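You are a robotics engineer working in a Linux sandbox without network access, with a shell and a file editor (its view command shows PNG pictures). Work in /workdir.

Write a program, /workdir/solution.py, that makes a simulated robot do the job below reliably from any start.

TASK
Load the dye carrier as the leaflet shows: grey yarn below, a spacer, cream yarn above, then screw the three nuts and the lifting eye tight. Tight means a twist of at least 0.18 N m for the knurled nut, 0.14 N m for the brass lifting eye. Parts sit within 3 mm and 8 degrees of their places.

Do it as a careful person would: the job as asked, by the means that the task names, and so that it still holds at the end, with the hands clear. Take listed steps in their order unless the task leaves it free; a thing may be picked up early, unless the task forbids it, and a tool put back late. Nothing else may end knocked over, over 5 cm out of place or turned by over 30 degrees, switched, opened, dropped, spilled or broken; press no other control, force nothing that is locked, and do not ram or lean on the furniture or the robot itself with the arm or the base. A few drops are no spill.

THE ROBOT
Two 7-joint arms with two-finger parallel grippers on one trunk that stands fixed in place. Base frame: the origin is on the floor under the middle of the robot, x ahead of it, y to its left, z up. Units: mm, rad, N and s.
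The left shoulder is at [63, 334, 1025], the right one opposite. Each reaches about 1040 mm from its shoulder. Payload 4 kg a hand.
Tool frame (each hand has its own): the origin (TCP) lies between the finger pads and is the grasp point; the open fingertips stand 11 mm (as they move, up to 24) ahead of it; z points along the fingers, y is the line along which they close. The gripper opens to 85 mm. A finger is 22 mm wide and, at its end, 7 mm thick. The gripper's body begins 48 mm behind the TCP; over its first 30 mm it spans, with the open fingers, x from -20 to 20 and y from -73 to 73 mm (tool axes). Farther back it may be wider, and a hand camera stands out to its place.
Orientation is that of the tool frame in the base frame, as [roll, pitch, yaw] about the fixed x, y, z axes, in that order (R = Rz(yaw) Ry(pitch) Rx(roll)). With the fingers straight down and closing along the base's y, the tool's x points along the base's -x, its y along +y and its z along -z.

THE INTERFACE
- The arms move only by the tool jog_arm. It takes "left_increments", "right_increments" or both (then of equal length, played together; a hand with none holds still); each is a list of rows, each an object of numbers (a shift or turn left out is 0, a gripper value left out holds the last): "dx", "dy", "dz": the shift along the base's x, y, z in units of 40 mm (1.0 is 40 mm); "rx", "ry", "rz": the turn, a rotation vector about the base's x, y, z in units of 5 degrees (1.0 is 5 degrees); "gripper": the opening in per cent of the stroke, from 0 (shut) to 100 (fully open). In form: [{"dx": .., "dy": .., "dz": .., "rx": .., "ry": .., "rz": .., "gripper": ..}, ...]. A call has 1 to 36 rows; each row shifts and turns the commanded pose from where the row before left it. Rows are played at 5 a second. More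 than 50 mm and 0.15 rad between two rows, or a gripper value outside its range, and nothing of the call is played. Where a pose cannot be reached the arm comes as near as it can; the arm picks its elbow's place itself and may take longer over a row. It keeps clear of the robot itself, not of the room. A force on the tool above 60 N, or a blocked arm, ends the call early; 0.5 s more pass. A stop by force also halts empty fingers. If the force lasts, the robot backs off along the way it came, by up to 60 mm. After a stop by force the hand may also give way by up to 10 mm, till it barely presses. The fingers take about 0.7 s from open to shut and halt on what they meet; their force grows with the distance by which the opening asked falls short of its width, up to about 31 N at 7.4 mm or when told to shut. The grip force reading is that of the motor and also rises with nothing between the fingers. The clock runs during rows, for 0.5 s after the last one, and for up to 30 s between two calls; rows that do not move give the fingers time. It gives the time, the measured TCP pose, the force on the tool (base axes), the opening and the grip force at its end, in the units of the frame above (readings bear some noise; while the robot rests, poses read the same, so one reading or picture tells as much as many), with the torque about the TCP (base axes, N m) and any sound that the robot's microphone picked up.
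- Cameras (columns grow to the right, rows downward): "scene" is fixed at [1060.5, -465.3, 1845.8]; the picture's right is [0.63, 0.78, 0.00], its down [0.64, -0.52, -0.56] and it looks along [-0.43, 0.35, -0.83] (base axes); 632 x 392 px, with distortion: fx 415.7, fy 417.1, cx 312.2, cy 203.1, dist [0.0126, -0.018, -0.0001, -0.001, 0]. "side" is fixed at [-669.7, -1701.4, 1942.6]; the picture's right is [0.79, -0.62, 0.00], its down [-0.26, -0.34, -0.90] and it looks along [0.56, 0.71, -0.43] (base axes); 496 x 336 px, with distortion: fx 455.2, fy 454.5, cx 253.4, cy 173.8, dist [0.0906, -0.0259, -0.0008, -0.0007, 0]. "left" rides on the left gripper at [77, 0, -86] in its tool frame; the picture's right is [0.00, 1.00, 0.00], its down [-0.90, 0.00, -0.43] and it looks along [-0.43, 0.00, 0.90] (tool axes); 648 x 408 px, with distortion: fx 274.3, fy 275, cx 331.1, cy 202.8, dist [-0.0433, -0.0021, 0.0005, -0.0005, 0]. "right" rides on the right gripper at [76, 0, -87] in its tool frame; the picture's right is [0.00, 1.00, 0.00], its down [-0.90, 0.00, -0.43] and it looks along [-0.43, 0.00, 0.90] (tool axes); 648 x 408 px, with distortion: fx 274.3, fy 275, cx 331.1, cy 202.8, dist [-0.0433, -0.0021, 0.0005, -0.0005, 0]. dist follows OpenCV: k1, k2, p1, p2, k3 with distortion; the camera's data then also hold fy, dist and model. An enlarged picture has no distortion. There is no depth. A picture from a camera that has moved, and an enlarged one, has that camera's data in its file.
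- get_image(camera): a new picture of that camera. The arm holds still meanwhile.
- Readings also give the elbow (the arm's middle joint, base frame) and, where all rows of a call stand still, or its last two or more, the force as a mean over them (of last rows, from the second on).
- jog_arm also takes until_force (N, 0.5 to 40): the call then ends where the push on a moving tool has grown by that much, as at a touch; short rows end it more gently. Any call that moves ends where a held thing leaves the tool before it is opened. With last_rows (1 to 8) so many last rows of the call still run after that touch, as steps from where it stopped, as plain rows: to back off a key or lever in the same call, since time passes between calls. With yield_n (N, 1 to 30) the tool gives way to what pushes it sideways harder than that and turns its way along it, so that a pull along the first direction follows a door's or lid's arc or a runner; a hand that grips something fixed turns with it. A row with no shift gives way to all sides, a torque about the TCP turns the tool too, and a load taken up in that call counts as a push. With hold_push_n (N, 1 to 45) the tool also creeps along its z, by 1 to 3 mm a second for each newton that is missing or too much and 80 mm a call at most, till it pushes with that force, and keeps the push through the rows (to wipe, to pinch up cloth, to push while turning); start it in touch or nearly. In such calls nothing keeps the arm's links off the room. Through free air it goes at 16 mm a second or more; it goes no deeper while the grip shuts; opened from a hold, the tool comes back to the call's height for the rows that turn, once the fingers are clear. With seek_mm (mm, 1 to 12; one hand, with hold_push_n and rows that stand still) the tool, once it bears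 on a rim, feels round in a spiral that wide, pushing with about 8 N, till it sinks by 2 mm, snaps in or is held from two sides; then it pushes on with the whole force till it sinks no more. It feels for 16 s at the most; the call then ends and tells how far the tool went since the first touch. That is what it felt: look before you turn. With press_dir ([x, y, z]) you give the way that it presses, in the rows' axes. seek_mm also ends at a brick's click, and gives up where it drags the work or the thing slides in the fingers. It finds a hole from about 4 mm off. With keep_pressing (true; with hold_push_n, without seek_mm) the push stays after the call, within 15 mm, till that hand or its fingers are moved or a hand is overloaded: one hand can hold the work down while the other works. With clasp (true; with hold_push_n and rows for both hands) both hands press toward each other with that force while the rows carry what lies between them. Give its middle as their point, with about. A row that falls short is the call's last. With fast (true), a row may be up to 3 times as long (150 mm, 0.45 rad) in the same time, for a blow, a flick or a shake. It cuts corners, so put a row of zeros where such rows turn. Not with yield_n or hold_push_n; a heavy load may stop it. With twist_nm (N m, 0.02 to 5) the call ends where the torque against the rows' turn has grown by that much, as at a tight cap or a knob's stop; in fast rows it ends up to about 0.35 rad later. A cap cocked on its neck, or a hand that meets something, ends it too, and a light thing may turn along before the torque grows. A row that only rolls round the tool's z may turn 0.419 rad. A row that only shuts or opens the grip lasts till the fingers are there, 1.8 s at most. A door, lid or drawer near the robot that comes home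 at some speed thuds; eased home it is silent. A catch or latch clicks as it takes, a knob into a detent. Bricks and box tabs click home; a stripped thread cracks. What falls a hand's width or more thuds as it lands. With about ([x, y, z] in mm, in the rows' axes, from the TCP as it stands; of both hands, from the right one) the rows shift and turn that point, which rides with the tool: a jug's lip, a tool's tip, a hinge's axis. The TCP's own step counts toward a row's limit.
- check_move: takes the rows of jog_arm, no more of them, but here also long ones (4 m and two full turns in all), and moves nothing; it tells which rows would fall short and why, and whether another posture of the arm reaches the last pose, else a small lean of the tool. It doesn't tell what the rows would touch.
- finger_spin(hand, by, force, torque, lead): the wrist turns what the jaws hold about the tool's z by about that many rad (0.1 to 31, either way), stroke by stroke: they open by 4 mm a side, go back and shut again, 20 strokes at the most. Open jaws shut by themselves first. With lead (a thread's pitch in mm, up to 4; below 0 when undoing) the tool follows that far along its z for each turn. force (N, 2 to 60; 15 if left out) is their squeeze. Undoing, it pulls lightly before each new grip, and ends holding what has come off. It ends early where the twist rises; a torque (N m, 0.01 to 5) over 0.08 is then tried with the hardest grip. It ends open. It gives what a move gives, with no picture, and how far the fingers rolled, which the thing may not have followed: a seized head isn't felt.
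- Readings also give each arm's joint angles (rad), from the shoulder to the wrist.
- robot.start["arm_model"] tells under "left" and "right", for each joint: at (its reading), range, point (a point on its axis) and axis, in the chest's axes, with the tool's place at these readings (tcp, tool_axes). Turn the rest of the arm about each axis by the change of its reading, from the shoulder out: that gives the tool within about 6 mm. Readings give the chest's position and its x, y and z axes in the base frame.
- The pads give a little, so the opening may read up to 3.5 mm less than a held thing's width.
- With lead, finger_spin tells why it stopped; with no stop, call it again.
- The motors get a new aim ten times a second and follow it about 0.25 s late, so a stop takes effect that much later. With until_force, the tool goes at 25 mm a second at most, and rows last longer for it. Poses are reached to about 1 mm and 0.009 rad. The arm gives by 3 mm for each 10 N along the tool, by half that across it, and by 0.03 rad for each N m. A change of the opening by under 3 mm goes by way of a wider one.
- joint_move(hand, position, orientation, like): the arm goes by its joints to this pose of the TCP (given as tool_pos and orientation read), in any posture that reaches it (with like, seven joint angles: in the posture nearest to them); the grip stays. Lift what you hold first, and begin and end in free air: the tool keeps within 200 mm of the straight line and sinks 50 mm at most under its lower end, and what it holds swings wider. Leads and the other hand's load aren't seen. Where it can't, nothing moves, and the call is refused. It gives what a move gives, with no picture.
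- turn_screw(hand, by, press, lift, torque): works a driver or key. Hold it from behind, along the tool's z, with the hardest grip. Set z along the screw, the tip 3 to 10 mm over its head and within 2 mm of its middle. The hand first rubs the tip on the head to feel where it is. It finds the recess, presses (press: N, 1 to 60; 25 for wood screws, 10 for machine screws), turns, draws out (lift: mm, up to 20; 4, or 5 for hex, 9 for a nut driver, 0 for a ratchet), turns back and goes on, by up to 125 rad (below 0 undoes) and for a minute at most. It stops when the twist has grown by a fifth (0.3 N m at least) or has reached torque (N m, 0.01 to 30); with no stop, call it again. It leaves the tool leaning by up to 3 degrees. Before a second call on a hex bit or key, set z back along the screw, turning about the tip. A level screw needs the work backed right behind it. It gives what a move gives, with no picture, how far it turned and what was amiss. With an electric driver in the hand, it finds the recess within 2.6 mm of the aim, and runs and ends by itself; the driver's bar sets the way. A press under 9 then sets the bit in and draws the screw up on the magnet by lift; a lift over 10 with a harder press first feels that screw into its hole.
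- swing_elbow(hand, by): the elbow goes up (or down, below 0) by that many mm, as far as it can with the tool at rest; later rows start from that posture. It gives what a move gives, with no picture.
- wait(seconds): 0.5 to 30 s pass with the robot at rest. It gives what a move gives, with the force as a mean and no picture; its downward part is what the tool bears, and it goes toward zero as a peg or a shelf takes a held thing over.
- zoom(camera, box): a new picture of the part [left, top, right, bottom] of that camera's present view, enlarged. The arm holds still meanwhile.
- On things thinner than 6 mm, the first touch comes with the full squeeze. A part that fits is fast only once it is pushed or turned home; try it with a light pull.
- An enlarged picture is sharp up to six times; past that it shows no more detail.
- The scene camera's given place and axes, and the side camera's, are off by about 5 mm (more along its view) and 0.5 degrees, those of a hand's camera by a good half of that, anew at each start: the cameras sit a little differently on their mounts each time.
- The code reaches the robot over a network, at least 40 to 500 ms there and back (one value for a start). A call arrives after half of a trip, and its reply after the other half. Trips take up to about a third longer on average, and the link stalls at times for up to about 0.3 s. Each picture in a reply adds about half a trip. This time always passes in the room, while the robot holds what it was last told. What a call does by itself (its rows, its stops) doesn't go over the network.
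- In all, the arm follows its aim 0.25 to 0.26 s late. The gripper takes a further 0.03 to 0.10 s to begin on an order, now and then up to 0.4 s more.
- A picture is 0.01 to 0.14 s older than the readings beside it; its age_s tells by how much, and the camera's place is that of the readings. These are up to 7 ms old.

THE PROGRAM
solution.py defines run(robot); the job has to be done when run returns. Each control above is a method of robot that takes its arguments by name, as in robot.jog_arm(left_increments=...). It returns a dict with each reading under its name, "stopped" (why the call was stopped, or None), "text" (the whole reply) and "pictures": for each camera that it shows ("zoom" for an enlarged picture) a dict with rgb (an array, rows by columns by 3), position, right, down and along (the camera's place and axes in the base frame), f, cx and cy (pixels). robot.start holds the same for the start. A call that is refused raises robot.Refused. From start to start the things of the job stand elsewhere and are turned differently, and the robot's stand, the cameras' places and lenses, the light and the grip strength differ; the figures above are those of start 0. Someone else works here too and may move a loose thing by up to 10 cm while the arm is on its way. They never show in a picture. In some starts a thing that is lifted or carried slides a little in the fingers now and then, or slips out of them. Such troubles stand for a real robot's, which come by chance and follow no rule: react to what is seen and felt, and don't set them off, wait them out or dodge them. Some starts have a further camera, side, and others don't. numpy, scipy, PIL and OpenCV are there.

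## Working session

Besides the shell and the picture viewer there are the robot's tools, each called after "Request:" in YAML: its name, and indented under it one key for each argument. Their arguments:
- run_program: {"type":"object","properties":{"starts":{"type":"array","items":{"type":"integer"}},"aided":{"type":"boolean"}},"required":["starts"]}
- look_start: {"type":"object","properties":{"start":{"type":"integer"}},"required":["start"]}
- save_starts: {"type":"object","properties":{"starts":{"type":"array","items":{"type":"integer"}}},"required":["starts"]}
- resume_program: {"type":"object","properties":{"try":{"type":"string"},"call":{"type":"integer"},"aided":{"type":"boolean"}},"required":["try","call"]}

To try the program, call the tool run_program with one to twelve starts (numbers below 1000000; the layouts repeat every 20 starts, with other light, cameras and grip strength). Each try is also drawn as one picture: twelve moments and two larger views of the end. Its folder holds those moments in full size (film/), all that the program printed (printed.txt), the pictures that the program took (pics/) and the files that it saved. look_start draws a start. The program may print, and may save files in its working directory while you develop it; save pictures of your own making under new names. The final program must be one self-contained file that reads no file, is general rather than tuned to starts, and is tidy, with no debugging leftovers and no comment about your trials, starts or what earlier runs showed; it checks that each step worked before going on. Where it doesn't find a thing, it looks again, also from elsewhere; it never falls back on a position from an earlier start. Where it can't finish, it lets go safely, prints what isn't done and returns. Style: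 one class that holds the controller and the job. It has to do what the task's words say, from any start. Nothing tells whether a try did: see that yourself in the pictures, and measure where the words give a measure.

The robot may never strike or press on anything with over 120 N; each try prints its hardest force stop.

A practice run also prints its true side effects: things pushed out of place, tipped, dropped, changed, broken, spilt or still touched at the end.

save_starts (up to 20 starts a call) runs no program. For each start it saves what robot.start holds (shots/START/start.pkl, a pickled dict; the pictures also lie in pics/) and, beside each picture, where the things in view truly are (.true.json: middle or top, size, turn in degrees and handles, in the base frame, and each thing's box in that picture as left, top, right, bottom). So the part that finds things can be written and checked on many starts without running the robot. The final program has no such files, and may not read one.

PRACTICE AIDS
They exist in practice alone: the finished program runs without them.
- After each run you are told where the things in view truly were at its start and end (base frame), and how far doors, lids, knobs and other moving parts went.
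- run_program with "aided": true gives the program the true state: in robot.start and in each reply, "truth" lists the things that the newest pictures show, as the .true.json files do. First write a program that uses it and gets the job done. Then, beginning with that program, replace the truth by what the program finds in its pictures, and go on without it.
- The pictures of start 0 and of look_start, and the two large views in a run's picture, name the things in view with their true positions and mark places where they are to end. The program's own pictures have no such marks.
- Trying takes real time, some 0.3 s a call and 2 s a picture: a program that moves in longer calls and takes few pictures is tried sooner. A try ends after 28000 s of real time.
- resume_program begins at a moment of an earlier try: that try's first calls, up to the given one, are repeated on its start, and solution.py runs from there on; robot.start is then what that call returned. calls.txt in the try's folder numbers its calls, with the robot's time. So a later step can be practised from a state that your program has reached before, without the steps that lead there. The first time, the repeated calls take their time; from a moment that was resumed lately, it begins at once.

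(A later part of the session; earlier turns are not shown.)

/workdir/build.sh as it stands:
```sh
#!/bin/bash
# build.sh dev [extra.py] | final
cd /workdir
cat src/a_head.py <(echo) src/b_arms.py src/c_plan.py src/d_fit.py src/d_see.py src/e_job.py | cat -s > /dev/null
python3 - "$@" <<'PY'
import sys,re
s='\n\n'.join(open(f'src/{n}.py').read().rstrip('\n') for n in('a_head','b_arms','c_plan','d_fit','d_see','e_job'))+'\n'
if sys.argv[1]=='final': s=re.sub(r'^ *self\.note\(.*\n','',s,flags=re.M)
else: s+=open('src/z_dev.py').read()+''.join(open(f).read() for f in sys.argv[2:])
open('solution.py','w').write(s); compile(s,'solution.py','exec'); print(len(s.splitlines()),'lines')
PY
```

```bash
cd /workdir; for s in 40 42 45 46 55; do echo "== $s"; awk '/INJECT/{n=NR} {l[NR]=$0} END{for(i=n;i<=NR&&i<n+26;i++)print l[i]}' runs/019_start$s/log.txt | cut -c1-260; done; cat off2.py
```

```text
== 40
345.2 INJECT cream
350.1 carrier 0.37 [ 659.92 -170.47] -0.39
350.1 seen_on cream 1 0.0 [-0.02  0.   53.02] 0.0
352.6 carrier 0.36 [ 660.   -170.36] -0.13
352.6 seen_on cream 1 0.01 [-0.06 -0.08 60.32] 0.0
354.7 carrier 0.37 [ 659.54 -170.19] -0.21
354.7 seen_on cream 1 0.01 [ 0.   -0.02 22.98] 0.0
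354.7 SETBACK the cream yarn is not on the carrier
383.9 find_carrier 0.48 [ 659.28 -170.14  850.  ] 0.2
383.9 found cream [(775.0, -72.0, 1.0, 0.25), (692.0, -17.0, 1.0, 0.51), (780.0, -71.0, 0.0, 0.48)]
383.9 found nut [(632.0, -413.0, 1.0, 0.5), (534.0, -421.0, 1.0, 0.48), (626.0, -326.0, 1.0, 0.43), (600.0, -786.0, 1.0, 0.12), (804.0, -527.0, 1.0, 0.17)]
383.9 found eye [(499.0, -139.0, 1.0, 0.4), (501.0, -148.0, 0.1, 0.25), (806.0, -774.0, 0.1, -0.02)]
383.9 move ('cream', 'right', 0, array([687., -20., 902.,  26.,  15.,   0.]))
395.7 sight cream 0.6 [693.25 -17.28 874.  ] [0.89 0.13 0.  ] 1.0 0.0
402.7 picked 49.2 0.0
406.0 hold 0.35 0.53 -0.71 0.49
406.0 carrier 0.44 [ 660.16 -170.34] 0.12
408.3 lower cream 133.7 133.0 [0. 0. 0.] [0.29 0.1 ] [-0.3  0.3 -0.1] 49.2
410.8 lower cream 85.7 84.0 [0. 0. 0.] [-0.42  0.04] [3.6 1.6 0.7] 49.2
413.1 carrier 0.42 [ 660.28 -170.03] 0.19
413.1 seen_on cream 0 0.38 [-0.05 -0.03  0.2 ] 0.0
413.1 move None
413.1 move None
413.1 SETBACK no cream yarn was found within reach
443.5 find_carrier 0.44 [ 659.67 -169.8   850.  ] 0.29
443.5 found cream [(775.0, -72.0, 1.0, 0.25), (780.0, -71.0, 0.0, 0.51)]
== 42
528.3 INJECT nut
531.0 SETBACK the nut slipped out of the fingers
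560.4 find_carrier 0.42 [ 610.91 -119.21  849.99] 0.3
560.4 found nut [(551.0, -736.0, 1.0, 0.15), (1004.0, 498.0, 1.0, 0.13), (755.0, -476.0, 1.0, 0.19), (550.0, -727.0, -1.0, 0.23), (716.0, -556.0, -0.4, 0.17), (746.0, -339.0, -1.0, 0.14), (999.0, 495.0, -0.4, 0.38), (954.0, 296.0, -0.4, 0.15), (755.0, -471.0, 
560.4 found eye [(479.0, 166.0, 1.0, 0.46)]
560.4 move None
560.4 move None
560.4 SETBACK no nut was found within reach
597.3 find_carrier 0.43 [ 611.17 -119.12  849.99] 0.49
597.3 found nut [(551.0, -735.0, 1.0, 0.13), (954.0, 374.0, 1.0, 0.19), (949.0, -667.0, 1.0, 0.12), (753.0, -475.0, 1.0, 0.19), (550.0, -727.0, -1.0, 0.23), (718.0, -555.0, -0.4, 0.18), (943.0, 371.0, -0.4, 0.39), (948.0, -654.0, -1.0, 0.19), (746.0, -339.0, -
597.3 found eye [(480.0, 166.0, 1.0, 0.46)]
597.3 move None
597.3 move None
597.3 SETBACK no nut was found within reach
634.0 find_carrier 0.43 [ 611.03 -119.07  849.99] 0.42
634.0 found nut [(551.0, -735.0, 1.0, 0.11), (961.0, 299.0, 1.0, 0.08), (754.0, -476.0, 1.0, 0.2), (625.0, 189.0, 1.0, 0.16), (550.0, -729.0, -1.0, 0.2), (718.0, -553.0, -0.4, 0.15), (746.0, -339.0, -1.0, 0.15), (956.0, 297.0, -0.4, 0.2), (754.0, -471.0, -1.0,
634.0 found eye [(480.0, 166.0, 1.0, 0.46)]
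634.0 move None
634.0 move ('nut', 'left', None, array([ 623.,  189.,  880., -106.,  -25.,    0.]))
654.0 sight nut 0.19 [627.19 194.06 858.99] [ 4.09  4.79 -6.66] 1.0 0.0
654.0 SETBACK the nut is not where it was seen
689.3 find_carrier 0.41 [ 610.85 -119.07  849.99] 0.19
689.3 found nut [(550.0, -736.0, 1.0, 0.14), (752.0, -474.0, 1.0, 0.2), (988.0, -634.0, 1.0, 0.09), (550.0, -726.0, -1.0, 0.21), (715.0, -556.0, -0.4, 0.18), (745.0, -339.0, -1.0, 0.13), (954.0, 294.0, -0.4, 0.15), (754.0, -471.0, -1.0, 0.28), (933.0, -328.0, 
689.3 found eye [(479.0, 166.0, 1.0, 0.47)]
689.3 move None
689.3 move ('nut', 'right', None, array([ 751., -476.,  878., -121.,  -25.,    0.]))
== 45
160.0 INJECT grey
162.7 SETBACK the grey yarn slipped out of the fingers
193.5 find_carrier 0.47 [610.29 -20.37 850.  ] -0.2
193.5 found grey [(639.0, 11.0, 1.0, 0.34), (944.0, -485.0, 0.0, -0.01), (253.0, -228.0, 0.0, 0.22), (950.0, 442.0, 0.0, 0.15), (953.0, 371.0, 0.0, 0.16), (641.0, 8.0, 0.0, 0.2), (922.0, -695.0, 0.0, 0.06)]
193.5 found spacer [(600.0, 205.0, 1.0, 0.6), (450.0, 82.0, 1.0, 0.56), (698.0, 117.0, 1.0, 0.61)]
193.5 found cream [(768.0, -125.0, 1.0, 0.54), (607.0, -275.0, 1.0, 0.53), (528.0, -216.0, 1.0, 0.52)]
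193.5 found nut [(525.0, 142.0, 1.0, 0.49), (549.0, -370.0, 1.0, 0.55), (552.0, -637.0, 1.0, 0.12), (449.0, -224.0, 1.0, 0.53), (953.0, 477.0, 1.0, 0.16), (943.0, -555.0, 1.0, 0.12)]
193.5 found eye [(471.0, -43.0, 1.0, 0.44)]
193.5 move None
193.5 move None
193.5 SETBACK no grey yarn was found within reach
228.7 find_carrier 0.47 [610.34 -20.8  850.  ] -0.15
228.7 found grey [(640.0, 11.0, 1.0, 0.35), (951.0, 367.0, 0.0, 0.19), (948.0, 442.0, 0.0, 0.12), (944.0, -485.0, 0.0, -0.05), (642.0, 9.0, 0.0, 0.2), (279.0, 189.0, 0.0, 0.17)]
228.7 found spacer [(450.0, 82.0, 1.0, 0.6), (600.0, 205.0, 1.0, 0.6), (697.0, 117.0, 1.0, 0.62)]
228.7 found cream [(768.0, -125.0, 1.0, 0.55), (528.0, -216.0, 1.0, 0.54), (607.0, -275.0, 1.0, 0.51)]
228.7 found nut [(525.0, 142.0, 1.0, 0.52), (551.0, -637.0, 1.0, 0.11), (549.0, -370.0, 1.0, 0.53), (448.0, -224.0, 1.0, 0.55), (961.0, 409.0, 1.0, 0.13), (953.0, 487.0, 1.0, 0.19), (947.0, -555.0, 1.0, 0.11)]
228.7 found eye [(471.0, -43.0, 1.0, 0.49), (414.0, -760.0, 1.0, 0.2), (414.0, -790.0, 1.0, 0.06)]
228.7 move None
228.7 move None
228.7 SETBACK no grey yarn was found within reach
263.6 find_carrier 0.46 [610.38 -20.78 850.  ] -0.13
263.6 found grey [(639.0, 11.0, 1.0, 0.31), (950.0, 375.0, 0.0, -0.01), (638.0, 11.0, 0.0, 0.16), (244.0, -227.0, 0.0, 0.14)]
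263.6 found spacer [(599.0, 205.0, 1.0, 0.62), (450.0, 82.0, 1.0, 0.6), (698.0, 117.0, 1.0, 0.63)]
263.6 found cream [(768.0, -125.0, 1.0, 0.51), (528.0, -216.0, 1.0, 0.55), (607.0, -275.0, 1.0, 0.54)]
263.6 found nut [(525.0, 142.0, 1.0, 0.5), (448.0, -224.0, 1.0, 0.55), (551.0, -637.0, 1.0, 0.11), (549.0, -370.0, 1.0, 0.51)]
263.6 found eye [(470.0, -43.0, 1.0, 0.46)]
== 46
224.7 INJECT grey
227.3 SETBACK the grey yarn slipped out of the fingers
259.4 find_carrier 0.43 [611.61 -20.55 850.  ] 0.11
259.4 found grey [(666.0, -64.0, 0.0, 0.38), (988.0, -495.0, 0.0, 0.13), (288.0, 211.0, 0.0, 0.16)]
259.4 found spacer [(699.0, 299.0, 1.0, 0.6), (502.0, 163.0, 1.0, 0.6), (474.0, 91.0, 1.0, 0.58)]
259.4 found cream [(663.0, -260.0, 1.0, 0.55), (530.0, -308.0, 1.0, 0.54), (527.0, -406.0, 1.0, 0.55)]
259.4 found nut [(549.0, -193.0, 1.0, 0.52), (478.0, -200.0, 1.0, 0.55), (458.0, -47.0, 1.0, 0.5), (550.0, -637.0, 1.0, 0.12)]
259.4 found eye [(687.0, -141.0, 1.0, 0.48), (420.0, -749.0, 1.0, 0.23)]
259.4 move None
259.4 move None
259.4 SETBACK no grey yarn was found within reach
296.1 find_carrier 0.42 [611.98 -20.82 850.  ] -0.02
296.1 found grey [(922.0, -509.0, 0.0, -0.0), (260.0, -318.0, 0.0, 0.23), (678.0, -63.0, 0.0, 0.19), (935.0, 93.0, 0.0, 0.21), (890.0, 74.0, 0.0, 0.16)]
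296.1 found spacer [(698.0, 300.0, 1.0, 0.62), (502.0, 163.0, 1.0, 0.59), (474.0, 90.0, 1.0, 0.55)]
296.1 found cream [(663.0, -260.0, 1.0, 0.54), (530.0, -308.0, 1.0, 0.54), (527.0, -406.0, 1.0, 0.54)]
296.1 found nut [(549.0, -193.0, 1.0, 0.5), (478.0, -200.0, 1.0, 0.51), (550.0, -637.0, 1.0, 0.11), (458.0, -47.0, 1.0, 0.47), (941.0, -556.0, 1.0, 0.1), (964.0, 410.0, 1.0, 0.12)]
296.1 found eye [(686.0, -141.0, 1.0, 0.47), (408.0, -762.0, 1.0, 0.3)]
296.1 move None
296.1 move ('grey', 'right', None, array([ 261., -314.,  885.,   75.,  -25.,    0.]))
306.8 sight grey 0.03 [ 251.32 -303.87  874.  ] [-8.51 14.31 -1.2 ] 1.0 0.0
306.8 SETBACK the grey yarn is not where it was seen
337.0 find_carrier 0.42 [612.04 -21.05 850.  ] 0.14
337.0 found grey [(1011.0, 524.0, 0.0, 0.02), (666.0, -65.0, 0.0, 0.35), (930.0, -506.0, 0.0, -0.06), (234.0, -439.0, 0.0, 0.24), (304.0, -357.0, 0.0, 0.14)]
337.0 found spacer [(698.0, 299.0, 1.0, 0.61), (473.0, 91.0, 1.0, 0.62), (501.0, 163.0, 1.0, 0.59)]
337.0 found cream [(663.0, -260.0, 1.0, 0.57), (530.0, -308.0, 1.0, 0.5), (528.0, -406.0, 1.0, 0.52)]
337.0 found nut [(549.0, -192.0, 1.0, 0.5), (478.0, -200.0, 1.0, 0.52), (550.0, -636.0, 1.0, 0.07), (458.0, -47.0, 1.0, 0.48), (1008.0, 575.0, 1.0, 0.1)]
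== 55
167.2 INJECT grey
169.9 SETBACK the grey yarn slipped out of the fingers
204.0 find_carrier 0.43 [560.93 -18.39 850.  ] 0.18
204.0 found grey [(664.0, 267.0, 1.0, 0.29), (975.0, 557.0, 1.0, 0.08), (663.0, 262.0, 0.0, 0.27), (967.0, 550.0, 0.0, 0.08), (261.0, -354.0, 0.0, 0.17), (871.0, -511.0, 0.0, -0.09)]
204.0 found spacer [(418.0, 84.0, 1.0, 0.62), (702.0, -80.0, 1.0, 0.35), (668.0, 232.0, 1.0, 0.23), (690.0, -83.0, 0.0, 0.26), (666.0, 226.0, 0.0, 0.2)]
204.0 found cream [(542.0, -292.0, 1.0, 0.48), (426.0, -104.0, 1.0, 0.53), (413.0, -343.0, 1.0, 0.51)]
204.0 found nut [(530.0, 165.0, 1.0, 0.47), (604.0, -210.0, 1.0, 0.51), (531.0, -191.0, 1.0, 0.53), (500.0, -634.0, 1.0, 0.08)]
204.0 found eye [(539.0, -383.0, 1.0, 0.44), (982.0, -641.0, 1.0, 0.1)]
204.0 move ('grey', 'left', 0, array([661., 267., 903.,  -6.,   8.,   0.]))
219.2 sight grey 0.23 [670.46 258.71 874.  ] [ 6.9  -8.26  0.  ] 1.0 0.0
219.2 SETBACK the grey yarn is not where it was seen
250.2 find_carrier 0.44 [560.82 -18.07 850.  ] 0.09
250.2 found grey [(664.0, 267.0, 1.0, 0.01), (663.0, 263.0, 0.0, 0.01), (970.0, 556.0, 0.0, 0.06), (799.0, 231.0, 0.0, 0.07), (902.0, -497.0, 0.0, 0.07)]
250.2 found spacer [(418.0, 84.0, 1.0, 0.6), (702.0, -80.0, 1.0, 0.5), (673.0, 565.0, 0.0, -0.07)]
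250.2 found cream [(426.0, -104.0, 1.0, 0.51), (541.0, -292.0, 1.0, 0.49), (414.0, -343.0, 1.0, 0.46)]
250.2 found nut [(530.0, 165.0, 1.0, 0.52), (604.0, -210.0, 1.0, 0.58), (531.0, -191.0, 1.0, 0.54), (499.0, -634.0, 1.0, 0.09)]
250.2 found eye [(539.0, -384.0, 1.0, 0.44)]
250.2 move None
250.2 move ('grey', 'left', None, array([ 796.,  228.,  885., -136.,  -25.,    0.]))
266.9 sight grey 0.3 [801.65 234.67 875.2 ] [2.34 3.2  0.  ] 0.0 -222.59
266.9 move ('grey', 'left', None, array([800., 237., 886., 137., -15.,   0.]))
268.6 SETBACK no free route for the left arm
306.2 find_carrier 0.44 [561.03 -18.13 850.  ] 0.11
306.2 found grey [(664.0, 266.0, 1.0, 0.01), (663.0, 263.0, 0.0, 0.01), (971.0, 533.0, 0.0, 0.03), (796.0, 234.0, 0.0, 0.07), (872.0, -508.0, 0.0, -0.08)]
306.2 found spacer [(419.0, 84.0, 1.0, 0.6), (701.0, -81.0, 1.0, 0.46), (665.0, 226.0, 0.0, 0.19), (672.0, 573.0, 0.0, -0.07)]
306.2 found cream [(426.0, -104.0, 1.0, 0.54), (541.0, -292.0, 1.0, 0.47), (414.0, -343.0, 1.0, 0.49)]
# offline harness for runs with the dev spy
import sys,pickle,time,json,glob,os,numpy as np,cv2,ds
np.set_printoptions(suppress=True,linewidth=200,precision=2)
exec(compile(''.join(open(f'src/{n}.py').read()+'\n' for n in('a_head','b_arms','c_plan','d_fit','d_see','e_job')),'sol','exec'),globals())
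class Fake:
    Refused=KeyError
    def __init__(s,n): s.start=pickle.load(open(f'shots/{n%20}/start.pkl','rb'))
LOG=[]
CarrierLoader.note=lambda s,*a: LOG.append(a)
def load(pre,n):
    d=f'runs/{pre}_start{n}'
    fs=sorted((f for f in glob.glob(d+'/pics/*.png') if not os.path.basename(f).startswith('000') and os.path.basename(f)[0].isdigit()),key=lambda f:int(os.path.basename(f).split('_')[0]))
    L=[json.loads(l) for l in open(d+'/pics.jsonl')]
    assert len(L)==len(fs),(len(L),len(fs))
    for l,f in zip(L,fs): l['file']=f
    c=CarrierLoader(Fake(n))
    for l in L:
        if l['wood']: c.wood[l['hand']]=np.array(l['wood']); c.mount[l['hand']]=np.array(l['mount'])
    c.table=L[-1]['table']; c.carrier=np.array(L[-1]['carrier'])
    return c,L
def getview(c,l):
    h=l['hand']; c.state=dict(c.state); c.state[h+'_tool_pos']=l['p']; c.state[h+'_orientation']=Rotation.from_matrix(l['R']).as_euler('xyz'); c.state[h+'_gripper_width']=l['opening']; c.pose[h]=np.array(l['pose']); c.loaded=l['loaded']
    if l['carrier']: c.carrier=np.array(l['carrier'])
    j=ds.loadpic(l['file']); v=c.view_of(h,j); v.rgb=j['rgb']; return v
def draw(c,v,body,others=(),z=1,im=None,col=(0,255,0)):
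    if im is None:
        im=v.rgb[:,:,::-1].copy(); im[v.free==0]=im[v.free==0]*.7+np.array([60,0,0]); im=cv2.resize(im,None,fx=z,fy=z,interpolation=cv2.INTER_CUBIC)
    if body:
        p,n,_=c.contour(v,body,others)
        for a in c.project(v,p): cv2.circle(im,tuple((((a+.5)*z-.5)*16).round().astype(int).tolist()),16,col,-1,cv2.LINE_AA,4)
    return im
def tile(ims,cols,out='/tmp/a.png',sc=1):
    ims=[cv2.resize(i,None,fx=sc,fy=sc,interpolation=cv2.INTER_AREA) for i in ims] if sc!=1 else ims
    H=max(i.shape[0] for i in ims);W=max(i.shape[1] for i in ims); M=np.zeros((-(-len(ims)//cols)*H,cols*W,3),np.uint8)
    for k,i in enumerate(ims): M[k//cols*H:k//cols*H+i.shape[0],k%cols*W:k%cols*W+i.shape[1]]=i
    cv2.imwrite(out,M)
KN={'grey':'grey','cream':'cream','orange':'spacer','knurled':'nut','brass':'eye'}
def kindof(t): return KN.get(t['name'].split()[0]) if t['name'].split()[-1] in('package','spacer','nut','eye') else None
def crop(im,c,v,p,r,z=1,size=260):
    u=(c.project(v,np.array(p,float)[None])[0]+.5)*z; k=r*v.f/np.linalg.norm(v.place-p)*z
    M=np.array([[size/2/k,0,size/2-u[0]*size/2/k],[0,size/2/k,size/2-u[1]*size/2/k]]); return cv2.warpAffine(im,M,(size,size),flags=cv2.INTER_CUBIC)
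def label(im,s): cv2.putText(im,s,(3,14),0,.45,(0,255,255),1); return im
def surveys(L):
    out=[]
    for i,l in enumerate(L):
        if l['tag']=='survey':
            if not out or len(out[-1])==8 or L[i-1]['tag']!='survey': out.append([])
            out[-1].append(l)
    return [s for s in out if len(s)==8]
S15=[4,6,8,9,10,13,15,17]
```

```bash
cd /workdir; ./build.sh dev
```

```text
1373 lines
```

Request:
run_program:
  starts: [100,101,102,103,104,105,106,107,108,109,116,136]

```text
start 100: the program ran to its end; ended at 1107 s after 523 calls; force stops 0; side effects: none; picture: runs/020_start100/film.png
truly, at the start (base frame, mm): grey yarn package middle [788.0, 158.0, 874.0], turned 81.0 degrees; cream yarn package middle [693.0, -19.0, 874.0], turned -165.0 degrees; orange spacer middle [769.0, -10.0, 856.0], turned -63.0 degrees; grey yarn package middle [599.0, 13.0, 874.0], turned -96.0 degrees; cream yarn package middle [725.0, -452.0, 874.0], turned 163.0 degrees; orange spacer middle [601.0, 117.0, 856.0], turned -59.0 degrees; grey yarn package middle [705.0, 100.0, 874.0], turned -82.0 degrees; cream yarn package middle [633.0, -545.0, 874.0], turned -52.0 degrees; orange spacer middle [531.0, 98.0, 856.0], turned -135.0 degrees; knurled nut middle [625.0, -326.0, 859.0], turned -55.0 degrees; knurled nut middle [632.0, -413.0, 859.0], turned -120.0 degrees; knurled nut middle [533.0, -422.0, 859.0], turned -38.0 degrees; brass lifting eye middle [500.0, -138.0, 875.0], turned -46.0 degrees; dye carrier middle [660.0, -170.0, 939.0], turned -90.0 degrees; leaflet middle [619.0, 430.0, 983.0], turned -87.0 degrees
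truly, at the end (base frame, mm): grey yarn package middle [635.0, -127.0, 898.0], turned 34.0 degrees; cream yarn package middle [710.0, -171.0, 958.0], turned 172.0 degrees; orange spacer middle [636.0, -127.0, 928.0], turned -97.0 degrees; grey yarn package middle [710.0, -170.0, 898.0], turned -115.0 degrees; cream yarn package middle [635.0, -126.0, 958.0], turned 161.0 degrees; orange spacer middle [710.0, -170.0, 928.0], turned -91.0 degrees; grey yarn package middle [635.0, -213.0, 898.0], turned -103.0 degrees; cream yarn package middle [634.0, -214.0, 958.0], turned -22.0 degrees; orange spacer middle [635.0, -213.0, 928.0], turned -151.0 degrees; knurled nut middle [710.0, -171.0, 991.0], turned -53.0 degrees; knurled nut middle [635.0, -127.0, 991.0], turned -93.0 degrees; knurled nut middle [635.0, -213.0, 991.0], turned -22.0 degrees; brass lifting eye middle [660.0, -170.0, 1041.0], turned 6.0 degrees; leaflet middle [619.0, 430.0, 983.0], turned -87.0 degrees
truly, parts that move: yarn scale tare button slides from 0 (shut) to 2 (open) mm: -0 at the start, -0 to -0 on the way, -0 at the end
The carrier is loaded and screwed tight.
time 1107.1 cpu 32

start 101: the program ran to its end; ended at 1330 s after 562 calls; force stops 0; side effects: none; picture: runs/020_start101/film.png
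truly, at the start (base frame, mm): grey yarn package middle [778.0, 104.0, 874.0], turned 144.0 degrees; cream yarn package middle [520.0, -152.0, 874.0], turned 5.0 degrees; orange spacer middle [644.0, -41.0, 856.0], turned -1.0 degrees; grey yarn package middle [571.0, 95.0, 874.0], turned -169.0 degrees; cream yarn package middle [817.0, -284.0, 874.0], turned 101.0 degrees; orange spacer middle [731.0, -37.0, 856.0], turned 61.0 degrees; grey yarn package middle [654.0, 65.0, 874.0], turned -135.0 degrees; cream yarn package middle [667.0, -474.0, 874.0], turned 102.0 degrees; orange spacer middle [569.0, 2.0, 856.0], turned 117.0 degrees; knurled nut middle [706.0, -297.0, 859.0], turned 148.0 degrees; knurled nut middle [634.0, -395.0, 859.0], turned -9.0 degrees; knurled nut middle [541.0, -313.0, 859.0], turned 4.0 degrees; brass lifting eye middle [593.0, -461.0, 875.0], turned 23.0 degrees; dye carrier middle [660.0, -170.0, 939.0], turned -90.0 degrees; leaflet middle [618.0, 416.0, 983.0], turned -85.0 degrees
truly, at the end (base frame, mm): grey yarn package middle [635.0, -127.0, 898.0], turned 112.0 degrees; cream yarn package middle [709.0, -171.0, 958.0], turned -12.0 degrees; orange spacer middle [635.0, -214.0, 928.0], turned -35.0 degrees; grey yarn package middle [710.0, -171.0, 898.0], turned 165.0 degrees; cream yarn package middle [635.0, -128.0, 958.0], turned 93.0 degrees; orange spacer middle [635.0, -126.0, 928.0], turned 41.0 degrees; grey yarn package middle [634.0, -214.0, 898.0], turned -148.0 degrees; cream yarn package middle [634.0, -214.0, 958.0], turned 127.0 degrees; orange spacer middle [710.0, -170.0, 928.0], turned 95.0 degrees; knurled nut middle [634.0, -214.0, 991.0], turned 135.0 degrees; knurled nut middle [710.0, -171.0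, 991.0], turned -26.0 degrees; knurled nut middle [635.0, -127.0, 991.0], turned 18.0 degrees; brass lifting eye middle [660.0, -170.0, 1041.0], turned 16.0 degrees; leaflet middle [618.0, 416.0, 983.0], turned -85.0 degrees
truly, parts that move: yarn scale tare button slides from 0 (shut) to 2 (open) mm: -0 at the start, -0 to -0 on the way, -0 at the end
Setback: the spacer did not come up with the hand.
The carrier is loaded and screwed tight.
time 1329.8 cpu 36

start 102: the program ran to its end; ended at 1023 s after 605 calls; force stops 0; side effects: none; picture: runs/020_start102/film.png
truly, at the start (base frame, mm): grey yarn package middle [562.0, 163.0, 874.0], turned -136.0 degrees; cream yarn package middle [474.0, -198.0, 874.0], turned 91.0 degrees; orange spacer middle [475.0, -36.0, 856.0], turned -148.0 degrees; grey yarn package middle [697.0, 49.0, 874.0], turned -11.0 degrees; cream yarn package middle [621.0, -543.0, 874.0], turned -67.0 degrees; orange spacer middle [608.0, 67.0, 856.0], turned -122.0 degrees; grey yarn package middle [728.0, 231.0, 874.0], turned 57.0 degrees; cream yarn package middle [669.0, -333.0, 874.0], turned -4.0 degrees; orange spacer middle [684.0, 136.0, 856.0], turned 68.0 degrees; knurled nut middle [756.0, -127.0, 859.0], turned -37.0 degrees; knurled nut middle [736.0, -231.0, 859.0], turned -61.0 degrees; knurled nut middle [560.0, -343.0, 859.0], turned 121.0 degrees; brass lifting eye middle [479.0, 165.0, 875.0], turned -165.0 degrees; dye carrier middle [610.0, -120.0, 939.0], turned -90.0 degrees; leaflet middle [551.0, 436.0, 983.0], turned -88.0 degrees; navy yarn ball middle [806.0, 26.0, 873.0], turned -173.0 degrees
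truly, at the end (base frame, mm): grey yarn package middle [660.0, -120.0, 898.0], turned 112.0 degrees; cream yarn package middle [660.0, -121.0, 958.0], turned 93.0 degrees; orange spacer middle [585.0, -164.0, 928.0], turned -168.0 degrees; grey yarn package middle [585.0, -77.0, 898.0], turned -24.0 degrees; cream yarn package middle [585.0, -164.0, 958.0], turned -28.0 degrees; orange spacer middle [661.0, -121.0, 928.0], turned -147.0 degrees; grey yarn package middle [585.0, -163.0, 898.0], turned 22.0 degrees; cream yarn package middle [585.0, -78.0, 958.0], turned -19.0 degrees; orange spacer middle [586.0, -77.0, 928.0], turned 47.0 degrees; knurled nut middle [660.0, -120.0, 991.0], turned -60.0 degrees; knurled nut middle [585.0, -77.0, 991.0], turned -52.0 degrees; knurled nut middle [585.0, -163.0, 991.0], turned 117.0 degrees; brass lifting eye middle [708.0, -157.0, 875.0], turned -141.0 degrees; leaflet middle [551.0, 436.0, 983.0], turned -88.0 degrees
truly, parts that move: yarn scale tare button slides from 0 (shut) to 2 (open) mm: -0 at the start, -0 to -0 on the way, -0 at the end
Setback: the lifting eye is not on the carrier.
Setback: no lifting eye was found within reach.
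Setback: no lifting eye was found within reach.
Setback: no lifting eye was found within reach.
Setback: no lifting eye was found within reach.
Setback: no lifting eye was found within reach.
Setback: no lifting eye was found within reach.
Not done: put the lifting eye on the post; screw the lifting eye on the post tight.
time 1023.4 cpu 58

start 103: the program ran to its end; ended at 1077 s after 519 calls; force stops 0; side effects: none; picture: runs/020_start103/film.png
truly, at the start (base frame, mm): grey yarn package middle [491.0, 66.0, 874.0], turned 159.0 degrees; cream yarn package middle [634.0, -355.0, 874.0], turned 1.0 degrees; orange spacer middle [516.0, 217.0, 856.0], turned -77.0 degrees; grey yarn package middle [585.0, 78.0, 874.0], turned -104.0 degrees; cream yarn package middle [621.0, -231.0, 874.0], turned 53.0 degrees; orange spacer middle [691.0, -127.0, 856.0], turned -152.0 degrees; grey yarn package middle [667.0, 137.0, 874.0], turned 74.0 degrees; cream yarn package middle [452.0, -429.0, 874.0], turned 66.0 degrees; orange spacer middle [748.0, 326.0, 856.0], turned -148.0 degrees; knurled nut middle [429.0, -157.0, 859.0], turned 147.0 degrees; knurled nut middle [536.0, -464.0, 859.0], turned -71.0 degrees; knurled nut middle [559.0, -355.0, 859.0], turned -61.0 degrees; brass lifting eye middle [421.0, -216.0, 875.0], turned -169.0 degrees; dye carrier middle [560.0, -70.0, 939.0], turned -90.0 degrees; navy yarn ball middle [756.0, 76.0, 873.0], turned -173.0 degrees; leaflet middle [529.0, 499.0, 983.0], turned -92.0 degrees
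truly, at the end (base frame, mm): grey yarn package middle [611.0, -70.0, 898.0], turned 140.0 degrees; cream yarn package middle [609.0, -69.0, 958.0], turned 29.0 degrees; orange spacer middle [534.0, -113.0, 928.0], turned 164.0 degrees; grey yarn package middle [534.0, -113.0, 898.0], turned -136.0 degrees; cream yarn package middle [534.0, -112.0, 958.0], turned 68.0 degrees; orange spacer middle [610.0, -70.0, 928.0], turned -143.0 degrees; grey yarn package middle [535.0, -26.0, 898.0], turned 54.0 degrees; cream yarn package middle [536.0, -26.0, 958.0], turned 151.0 degrees; orange spacer middle [535.0, -26.0, 928.0], turned 117.0 degrees; knurled nut middle [535.0, -26.0, 991.0], turned 113.0 degrees; knurled nut middle [610.0, -70.0, 991.0], turned -42.0 degrees; knurled nut middle [535.0, -113.0, 991.0], turned -52.0 degrees; brass lifting eye middle [560.0, -70.0, 1041.0], turned -156.0 degrees; leaflet middle [529.0, 499.0, 983.0], turned -92.0 degrees
truly, parts that move: yarn scale tare button slides from 0 (shut) to 2 (open) mm: -0 at the start, -0 to -0 on the way, -0 at the end
The carrier is loaded and screwed tight.
time 1077.3 cpu 34

start 104: the program ran to its end; ended at 1070 s after 516 calls; force stops 0; side effects: none; picture: runs/020_start104/film.png
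truly, at the start (base frame, mm): grey yarn package middle [559.0, 8.0, 874.0], turned -49.0 degrees; cream yarn package middle [477.0, -85.0, 874.0], turned 89.0 degrees; orange spacer middle [481.0, 106.0, 856.0], turned 4.0 degrees; grey yarn package middle [659.0, -20.0, 874.0], turned 31.0 degrees; cream yarn package middle [643.0, -470.0, 874.0], turned 3.0 degrees; orange spacer middle [473.0, 0.0, 856.0], turned -51.0 degrees; grey yarn package middle [686.0, 139.0, 874.0], turned 179.0 degrees; cream yarn package middle [541.0, -535.0, 874.0], turned 144.0 degrees; orange spacer middle [611.0, 137.0, 856.0], turned -157.0 degrees; knurled nut middle [511.0, -430.0, 859.0], turned -111.0 degrees; knurled nut middle [783.0, -219.0, 859.0], turned -72.0 degrees; knurled nut middle [541.0, -323.0, 859.0], turned -84.0 degrees; brass lifting eye middle [575.0, -445.0, 875.0], turned 90.0 degrees; dye carrier middle [610.0, -170.0, 939.0], turned -90.0 degrees; yarn scale tare button middle [758.0, -511.0, 869.0], slid to -0.0 (shut 0.0, open 2.0)
truly, at the end (base frame, mm): grey yarn package middle [661.0, -170.0, 898.0], turned -70.0 degrees; cream yarn package middle [584.0, -214.0, 958.0], turned 81.0 degrees; orange spacer middle [585.0, -213.0, 928.0], turned -35.0 degrees; grey yarn package middle [585.0, -214.0, 898.0], turned 37.0 degrees; cream yarn package middle [659.0, -171.0, 958.0], turned 30.0 degrees; orange spacer middle [660.0, -170.0, 928.0], turned -90.0 degrees; grey yarn package middle [586.0, -127.0, 898.0], turned 145.0 degrees; cream yarn package middle [585.0, -127.0, 958.0], turned 158.0 degrees; orange spacer middle [585.0, -126.0, 928.0], turned -167.0 degrees; knurled nut middle [660.0, -170.0, 991.0], turned -96.0 degrees; knurled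 nut middle [585.0, -127.0, 991.0], turned -69.0 degrees; knurled nut middle [585.0, -213.0, 991.0], turned -82.0 degrees; brass lifting eye middle [610.0, -170.0, 1041.0], turned -179.0 degrees; leaflet middle [554.0, 438.0, 983.0], turned -90.0 degrees
truly, parts that move: yarn scale tare button slides from 0 (shut) to 2 (open) mm: -0 at the start, -0 to -0 on the way, -0 at the end
The carrier is loaded and screwed tight.
time 1069.6 cpu 36

start 105: the program ran to its end; ended at 1071 s after 532 calls; force stops 0; side effects: none; picture: runs/020_start105/film.png
truly, at the start (base frame, mm): grey yarn package middle [767.0, 351.0, 874.0], turned -94.0 degrees; cream yarn package middle [768.0, -125.0, 874.0], turned -91.0 degrees; orange spacer middle [599.0, 205.0, 856.0], turned 167.0 degrees; grey yarn package middle [491.0, 266.0, 874.0], turned 148.0 degrees; cream yarn package middle [527.0, -215.0, 874.0], turned 97.0 degrees; orange spacer middle [697.0, 117.0, 856.0], turned 179.0 degrees; grey yarn package middle [686.0, 202.0, 874.0], turned 119.0 degrees; cream yarn package middle [606.0, -274.0, 874.0], turned -109.0 degrees; orange spacer middle [450.0, 83.0, 856.0], turned -109.0 degrees; knurled nut middle [524.0, 143.0, 859.0], turned -160.0 degrees; knurled nut middle [448.0, -223.0, 859.0], turned -139.0 degrees; knurled nut middle [548.0, -370.0, 859.0], turned -16.0 degrees; brass lifting eye middle [470.0, -43.0, 875.0], turned 53.0 degrees; leaflet middle [559.0, 569.0, 983.0], turned -87.0 degrees; dye carrier middle [610.0, -20.0, 939.0], turned -90.0 degrees
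truly, at the end (base frame, mm): grey yarn package middle [585.0, -64.0, 898.0], turned -123.0 degrees; cream yarn package middle [660.0, -20.0, 958.0], turned -100.0 degrees; orange spacer middle [586.0, 24.0, 928.0], turned 155.0 degrees; grey yarn package middle [660.0, -21.0, 898.0], turned 157.0 degrees; cream yarn package middle [584.0, -63.0, 958.0], turned 109.0 degrees; orange spacer middle [660.0, -21.0, 928.0], turned -174.0 degrees; grey yarn package middle [585.0, 24.0, 898.0], turned 100.0 degrees; cream yarn package middle [585.0, 24.0, 958.0], turned -121.0 degrees; orange spacer middle [585.0, -63.0, 928.0], turned -139.0 degrees; knurled nut middle [585.0, 23.0, 991.0], turned 176.0 degrees; knurled nut middle [585.0, -63.0, 991.0], turned -141.0 degrees; knurled nut middle [660.0, -20.0, 991.0], turned 5.0 degrees; brass lifting eye middle [610.0, -20.0, 1041.0], turned 23.0 degrees; leaflet middle [559.0, 569.0, 983.0], turned -87.0 degrees
truly, parts that move: yarn scale tare button slides from 0 (shut) to 2 (open) mm: -0 at the start, -0 to -0 on the way, -0 at the end
The carrier is loaded and screwed tight.
time 1070.9 cpu 36

start 106: the program ran to its end; ended at 1183 s after 568 calls; force stops 0; side effects: none; picture: runs/020_start106/film.png
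truly, at the start (base frame, mm): grey yarn package middle [590.0, 233.0, 874.0], turned -105.0 degrees; cream yarn package middle [661.0, -259.0, 874.0], turned 7.0 degrees; orange spacer middle [474.0, 92.0, 856.0], turned -176.0 degrees; grey yarn package middle [793.0, -42.0, 874.0], turned 26.0 degrees; cream yarn package middle [528.0, -308.0, 874.0], turned 55.0 degrees; orange spacer middle [502.0, 164.0, 856.0], turned 110.0 degrees; grey yarn package middle [477.0, 276.0, 874.0], turned -102.0 degrees; cream yarn package middle [526.0, -406.0, 874.0], turned -30.0 degrees; orange spacer middle [698.0, 300.0, 856.0], turned 71.0 degrees; knurled nut middle [476.0, -200.0, 859.0], turned -56.0 degrees; knurled nut middle [547.0, -193.0, 859.0], turned 65.0 degrees; knurled nut middle [456.0, -47.0, 859.0], turned 146.0 degrees; brass lifting eye middle [686.0, -140.0, 875.0], turned -124.0 degrees; dye carrier middle [610.0, -20.0, 939.0], turned -90.0 degrees
truly, at the end (base frame, mm): grey yarn package middle [586.0, 23.0, 898.0], turned -149.0 degrees; cream yarn package middle [660.0, -20.0, 958.0], turned 6.0 degrees; orange spacer middle [585.0, -63.0, 928.0], turned 164.0 degrees; grey yarn package middle [585.0, -63.0, 898.0], turned 31.0 degrees; cream yarn package middle [584.0, -62.0, 958.0], turned 79.0 degrees; orange spacer middle [660.0, -21.0, 928.0], turned 133.0 degrees; grey yarn package middle [659.0, -20.0, 898.0], turned -96.0 degrees; cream yarn package middle [586.0, 24.0, 958.0], turned -27.0 degrees; orange spacer middle [585.0, 24.0, 928.0], turned 38.0 degrees; knurled nut middle [660.0, -20.0, 991.0], turned -52.0 degrees; knurled nut middle [585.0, -63.0, 991.0], turned 69.0 degrees; knurled nut middle [585.0, 24.0, 991.0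], turned 150.0 degrees; brass lifting eye middle [610.0, -20.0, 1041.0], turned -151.0 degrees; leaflet middle [570.0, 568.0, 983.0], turned -84.0 degrees; wad of wool waste middle [495.0, -605.0, 857.0], turned 10.0 degrees
truly, parts that move: yarn scale tare button slides from 0 (shut) to 2 (open) mm: -0 at the start, -0 to -0 on the way, -0 at the end
Setback: the nut did not come up with the hand.
The carrier is loaded and screwed tight.
time 1182.4 cpu 38

start 107: the program ran to its end; ended at 1452 s after 682 calls; force stops 0; side effects: none; picture: runs/020_start107/film.png
truly, at the start (base frame, mm): grey yarn package middle [831.0, -93.0, 874.0], turned 179.0 degrees; cream yarn package middle [539.0, -409.0, 874.0], turned 99.0 degrees; orange spacer middle [522.0, -231.0, 856.0], turned 151.0 degrees; grey yarn package middle [556.0, 160.0, 874.0], turned -21.0 degrees; cream yarn package middle [514.0, -104.0, 874.0], turned -41.0 degrees; orange spacer middle [580.0, 62.0, 856.0], turned 43.0 degrees; grey yarn package middle [622.0, 252.0, 874.0], turned 28.0 degrees; cream yarn package middle [606.0, -242.0, 874.0], turned -82.0 degrees; orange spacer middle [665.0, 106.0, 856.0], turned -37.0 degrees; knurled nut middle [708.0, -210.0, 859.0], turned 34.0 degrees; knurled nut middle [650.0, -481.0, 859.0], turned -117.0 degrees; knurled nut middle [721.0, -322.0, 859.0], turned 30.0 degrees; brass lifting eye middle [585.0, -329.0, 875.0], turned -80.0 degrees; dye carrier middle [660.0, -70.0, 939.0], turned -90.0 degrees
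truly, at the end (base frame, mm): grey yarn package middle [635.0, -114.0, 898.0], turned -175.0 degrees; cream yarn package middle [635.0, -27.0, 958.0], turned 105.0 degrees; orange spacer middle [635.0, -113.0, 928.0], turned 160.0 degrees; grey yarn package middle [710.0, -70.0, 898.0], turned -76.0 degrees; cream yarn package middle [711.0, -71.0, 958.0], turned -56.0 degrees; orange spacer middle [710.0, -70.0, 928.0], turned 14.0 degrees; grey yarn package middle [635.0, -27.0, 898.0], turned -48.0 degrees; cream yarn package middle [635.0, -114.0, 958.0], turned -71.0 degrees; orange spacer middle [636.0, -27.0, 928.0], turned -51.0 degrees; knurled nut middle [635.0, -114.0, 991.0], turned 32.0 degrees; knurled nut middle [636.0, -27.0, 991.0], turned -92.0 degrees; knurled nut middle [710.0, -71.0, 991.0], turned -56.0 degrees; brass lifting eye middle [660.0, -71.0, 1041.0], turned 24.0 degrees; leaflet middle [615.0, 529.0, 983.0], turned -89.0 degrees
truly, parts that move: yarn scale tare button slides from 0 (shut) to 2 (open) mm: -0 at the start, -0 to -0 on the way, -0 at the end
Setback: the nut is not on the carrier.
Setback: no nut was found within reach.
Setback: the lifting eye did not come up with the hand.
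Setback: the lifting eye has to be stood up or moved first.
The carrier is loaded and screwed tight.
time 1451.8 cpu 60

start 108: the program ran to its end; ended at 1044 s after 522 calls; force stops 0; side effects: none; picture: runs/020_start108/film.png
truly, at the start (base frame, mm): grey yarn package middle [549.0, 111.0, 874.0], turned 124.0 degrees; cream yarn package middle [585.0, -361.0, 874.0], turned -121.0 degrees; orange spacer middle [442.0, 17.0, 856.0], turned -14.0 degrees; grey yarn package middle [463.0, 150.0, 874.0], turned 35.0 degrees; cream yarn package middle [595.0, -487.0, 874.0], turned 89.0 degrees; orange spacer middle [661.0, 81.0, 856.0], turned -118.0 degrees; grey yarn package middle [723.0, 261.0, 874.0], turned -174.0 degrees; cream yarn package middle [449.0, -376.0, 874.0], turned 171.0 degrees; orange spacer middle [678.0, 7.0, 856.0], turned -76.0 degrees; knurled nut middle [498.0, -264.0, 859.0], turned 116.0 degrees; knurled nut middle [412.0, -215.0, 859.0], turned 87.0 degrees; knurled nut middle [434.0, -48.0, 859.0], turned -10.0 degrees; brass lifting eye middle [779.0, -198.0, 875.0], turned 98.0 degrees; dye carrier middle [560.0, -120.0, 939.0], turned -90.0 degrees; leaflet middle [506.0, 481.0, 983.0], turned -87.0 degrees
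truly, at the end (base frame, mm): grey yarn package middle [610.0, -120.0, 898.0], turned -158.0 degrees; cream yarn package middle [534.0, -163.0, 958.0], turned -92.0 degrees; orange spacer middle [610.0, -120.0, 928.0], turned -29.0 degrees; grey yarn package middle [534.0, -76.0, 898.0], turned -11.0 degrees; cream yarn package middle [534.0, -77.0, 958.0], turned 83.0 degrees; orange spacer middle [534.0, -77.0, 928.0], turned -146.0 degrees; grey yarn package middle [535.0, -163.0, 898.0], turned 167.0 degrees; cream yarn package middle [609.0, -120.0, 958.0], turned -161.0 degrees; orange spacer middle [534.0, -163.0, 928.0], turned -86.0 degrees; knurled nut middle [535.0, -163.0, 991.0], turned 106.0 degrees; knurled nut middle [535.0, -76.0, 991.0], turned 73.0 degrees; knurled nut middle [610.0, -120.0, 991.0], turned -42.0 degrees; brass lifting eye middle [560.0, -120.0, 1041.0], turned 42.0 degrees; leaflet middle [506.0, 481.0, 983.0], turned -87.0 degrees
truly, parts that move: yarn scale tare button slides from 0 (shut) to 2 (open) mm: -0 at the start, -0 to -0 on the way, -0 at the end
The carrier is loaded and screwed tight.
time 1043.6 cpu 35

start 109: the program ran to its end; ended at 1075 s after 522 calls; force stops 0; side effects: none; picture: runs/020_start109/film.png
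truly, at the start (base frame, mm): grey yarn package middle [521.0, 14.0, 874.0], turned 175.0 degrees; cream yarn package middle [484.0, -474.0, 874.0], turned -102.0 degrees; orange spacer middle [771.0, -134.0, 856.0], turned 59.0 degrees; grey yarn package middle [607.0, 64.0, 874.0], turned 85.0 degrees; cream yarn package middle [753.0, -241.0, 874.0], turned -20.0 degrees; orange spacer middle [489.0, 92.0, 856.0], turned -12.0 degrees; grey yarn package middle [691.0, 191.0, 874.0], turned -178.0 degrees; cream yarn package middle [635.0, -448.0, 874.0], turned -18.0 degrees; orange spacer middle [587.0, 190.0, 856.0], turned -54.0 degrees; knurled nut middle [641.0, -559.0, 859.0], turned -33.0 degrees; knurled nut middle [625.0, -274.0, 859.0], turned -23.0 degrees; knurled nut middle [488.0, -317.0, 859.0], turned -68.0 degrees; brass lifting eye middle [494.0, -202.0, 875.0], turned 5.0 degrees; dye carrier middle [610.0, -120.0, 939.0], turned -90.0 degrees; leaflet middle [533.0, 449.0, 983.0], turned -90.0 degrees; navy yarn ball middle [806.0, 26.0, 873.0], turned -173.0 degrees
truly, at the end (base frame, mm): grey yarn package middle [659.0, -119.0, 898.0], turned 155.0 degrees; cream yarn package middle [585.0, -76.0, 958.0], turned -97.0 degrees; orange spacer middle [584.0, -163.0, 928.0], turned 59.0 degrees; grey yarn package middle [585.0, -76.0, 898.0], turned 82.0 degrees; cream yarn package middle [659.0, -120.0, 958.0], turned -9.0 degrees; orange spacer middle [660.0, -120.0, 928.0], turned -25.0 degrees; grey yarn package middle [584.0, -164.0, 898.0], turned 173.0 degrees; cream yarn package middle [585.0, -162.0, 958.0], turned 3.0 degrees; orange spacer middle [585.0, -76.0, 928.0], turned 117.0 degrees; knurled nut middle [585.0, -76.0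, 991.0], turned 4.0 degrees; knurled nut middle [585.0, -163.0, 991.0], turned -15.0 degrees; knurled nut middle [660.0, -120.0, 991.0], turned -62.0 degrees; brass lifting eye middle [610.0, -120.0, 1041.0], turned 40.0 degrees; leaflet middle [533.0, 449.0, 983.0], turned -90.0 degrees
truly, parts that move: yarn scale tare button slides from 0 (shut) to 2 (open) mm: -0 at the start, -0 to -0 on the way, -0 at the end
The carrier is loaded and screwed tight.
time 1075.2 cpu 32

start 116: the program ran to its end; ended at 974 s after 519 calls; force stops 0; side effects: none; picture: runs/020_start116/film.png
truly, at the start (base frame, mm): grey yarn package middle [400.0, 283.0, 874.0], turned 55.0 degrees; cream yarn package middle [528.0, -132.0, 874.0], turned -101.0 degrees; orange spacer middle [497.0, 185.0, 856.0], turned 13.0 degrees; grey yarn package middle [655.0, 359.0, 874.0], turned 137.0 degrees; cream yarn package middle [468.0, -238.0, 874.0], turned -13.0 degrees; orange spacer middle [535.0, 381.0, 856.0], turned 3.0 degrees; grey yarn package middle [580.0, 266.0, 874.0], turned 175.0 degrees; cream yarn package middle [604.0, -318.0, 874.0], turned 167.0 degrees; orange spacer middle [671.0, 198.0, 856.0], turned -126.0 degrees; knurled nut middle [506.0, -332.0, 859.0], turned 84.0 degrees; knurled nut middle [411.0, -30.0, 859.0], turned -117.0 degrees; knurled nut middle [615.0, -239.0, 859.0], turned -19.0 degrees; brass lifting eye middle [414.0, -105.0, 875.0], turned 135.0 degrees; dye carrier middle [560.0, 30.0, 939.0], turned -90.0 degrees; leaflet middle [504.0, 638.0, 983.0], turned -89.0 degrees; yarn scale tare button middle [708.0, -311.0, 869.0], slid to -0.0 (shut 0.0, open 2.0)
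truly, at the end (base frame, mm): grey yarn package middle [610.0, 30.0, 898.0], turned 34.0 degrees; cream yarn package middle [536.0, 74.0, 958.0], turned -134.0 degrees; orange spacer middle [611.0, 30.0, 928.0], turned 3.0 degrees; grey yarn package middle [535.0, 74.0, 898.0], turned 86.0 degrees; cream yarn package middle [534.0, -13.0, 958.0], turned 9.0 degrees; orange spacer middle [535.0, -12.0, 928.0], turned -56.0 degrees; grey yarn package middle [534.0, -13.0, 898.0], turned -154.0 degrees; cream yarn package middle [611.0, 30.0, 958.0], turned -162.0 degrees; orange spacer middle [536.0, 73.0, 928.0], turned -142.0 degrees; knurled nut middle [535.0, -13.0, 991.0], turned 106.0 degrees; knurled nut middle [535.0, 74.0, 991.0], turned -108.0 degrees; knurled nut middle [610.0, 30.0, 991.0], turned 0.0 degrees; brass lifting eye middle [560.0, 30.0, 1041.0], turned 144.0 degrees; leaflet middle [504.0, 638.0, 983.0], turned -89.0 degrees; wad of wool waste middle [445.0, -555.0, 857.0], turned 10.0 degrees; wad of wool waste middle [500.0, -585.0, 857.0], turned -40.0 degrees
truly, parts that move: yarn scale tare button slides from 0 (shut) to 2 (open) mm: -0 at the start, -0 to -0 on the way, -0 at the end
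The carrier is loaded and screwed tight.
time 974.4 cpu 34

start 136: the program ran to its end; ended at 1144 s after 519 calls; force stops 0; side effects: none; picture: runs/020_start136/film.png
truly, at the start (base frame, mm): grey yarn package middle [400.0, 283.0, 874.0], turned 55.0 degrees; cream yarn package middle [528.0, -132.0, 874.0], turned -101.0 degrees; orange spacer middle [497.0, 184.0, 856.0], turned 13.0 degrees; grey yarn package middle [655.0, 359.0, 874.0], turned 137.0 degrees; cream yarn package middle [468.0, -238.0, 874.0], turned -13.0 degrees; orange spacer middle [536.0, 381.0, 856.0], turned 3.0 degrees; grey yarn package middle [580.0, 266.0, 874.0], turned 175.0 degrees; cream yarn package middle [604.0, -318.0, 874.0], turned 167.0 degrees; orange spacer middle [671.0, 198.0, 856.0], turned -126.0 degrees; knurled nut middle [506.0, -332.0, 859.0], turned 84.0 degrees; knurled nut middle [411.0, -30.0, 859.0], turned -117.0 degrees; knurled nut middle [615.0, -239.0, 859.0], turned -19.0 degrees; brass lifting eye middle [414.0, -105.0, 875.0], turned 135.0 degrees; dye carrier middle [560.0, 30.0, 939.0], turned -90.0 degrees; navy yarn ball middle [756.0, 176.0, 873.0], turned -173.0 degrees
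truly, at the end (base frame, mm): grey yarn package middle [611.0, 31.0, 898.0], turned 41.0 degrees; cream yarn package middle [536.0, -13.0, 958.0], turned -91.0 degrees; orange spacer middle [610.0, 30.0, 928.0], turned 3.0 degrees; grey yarn package middle [536.0, -12.0, 898.0], turned 128.0 degrees; cream yarn package middle [610.0, 31.0, 958.0], turned 7.0 degrees; orange spacer middle [535.0, -13.0, 928.0], turned -41.0 degrees; grey yarn package middle [536.0, 74.0, 898.0], turned -177.0 degrees; cream yarn package middle [535.0, 74.0, 958.0], turned 155.0 degrees; orange spacer middle [535.0, 74.0, 928.0], turned -141.0 degrees; knurled nut middle [535.0, -13.0, 991.0], turned 108.0 degrees; knurled nut middle [535.0, 73.0, 991.0], turned -108.0 degrees; knurled nut middle [610.0, 30.0, 991.0], turned 0.0 degrees; brass lifting eye middle [560.0, 30.0, 1041.0], turned 143.0 degrees; leaflet middle [505.0, 638.0, 983.0], turned -89.0 degrees; wad of wool waste middle [445.0, -555.0, 857.0], turned 10.0 degrees; wad of wool waste middle [500.0, -585.0, 857.0], turned -40.0 degrees
truly, parts that move: yarn scale tare button slides from 0 (shut) to 2 (open) mm: -0 at the start, -0 to -0 on the way, -0 at the end
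The carrier is loaded and screwed tight.
time 1143.6 cpu 35
```

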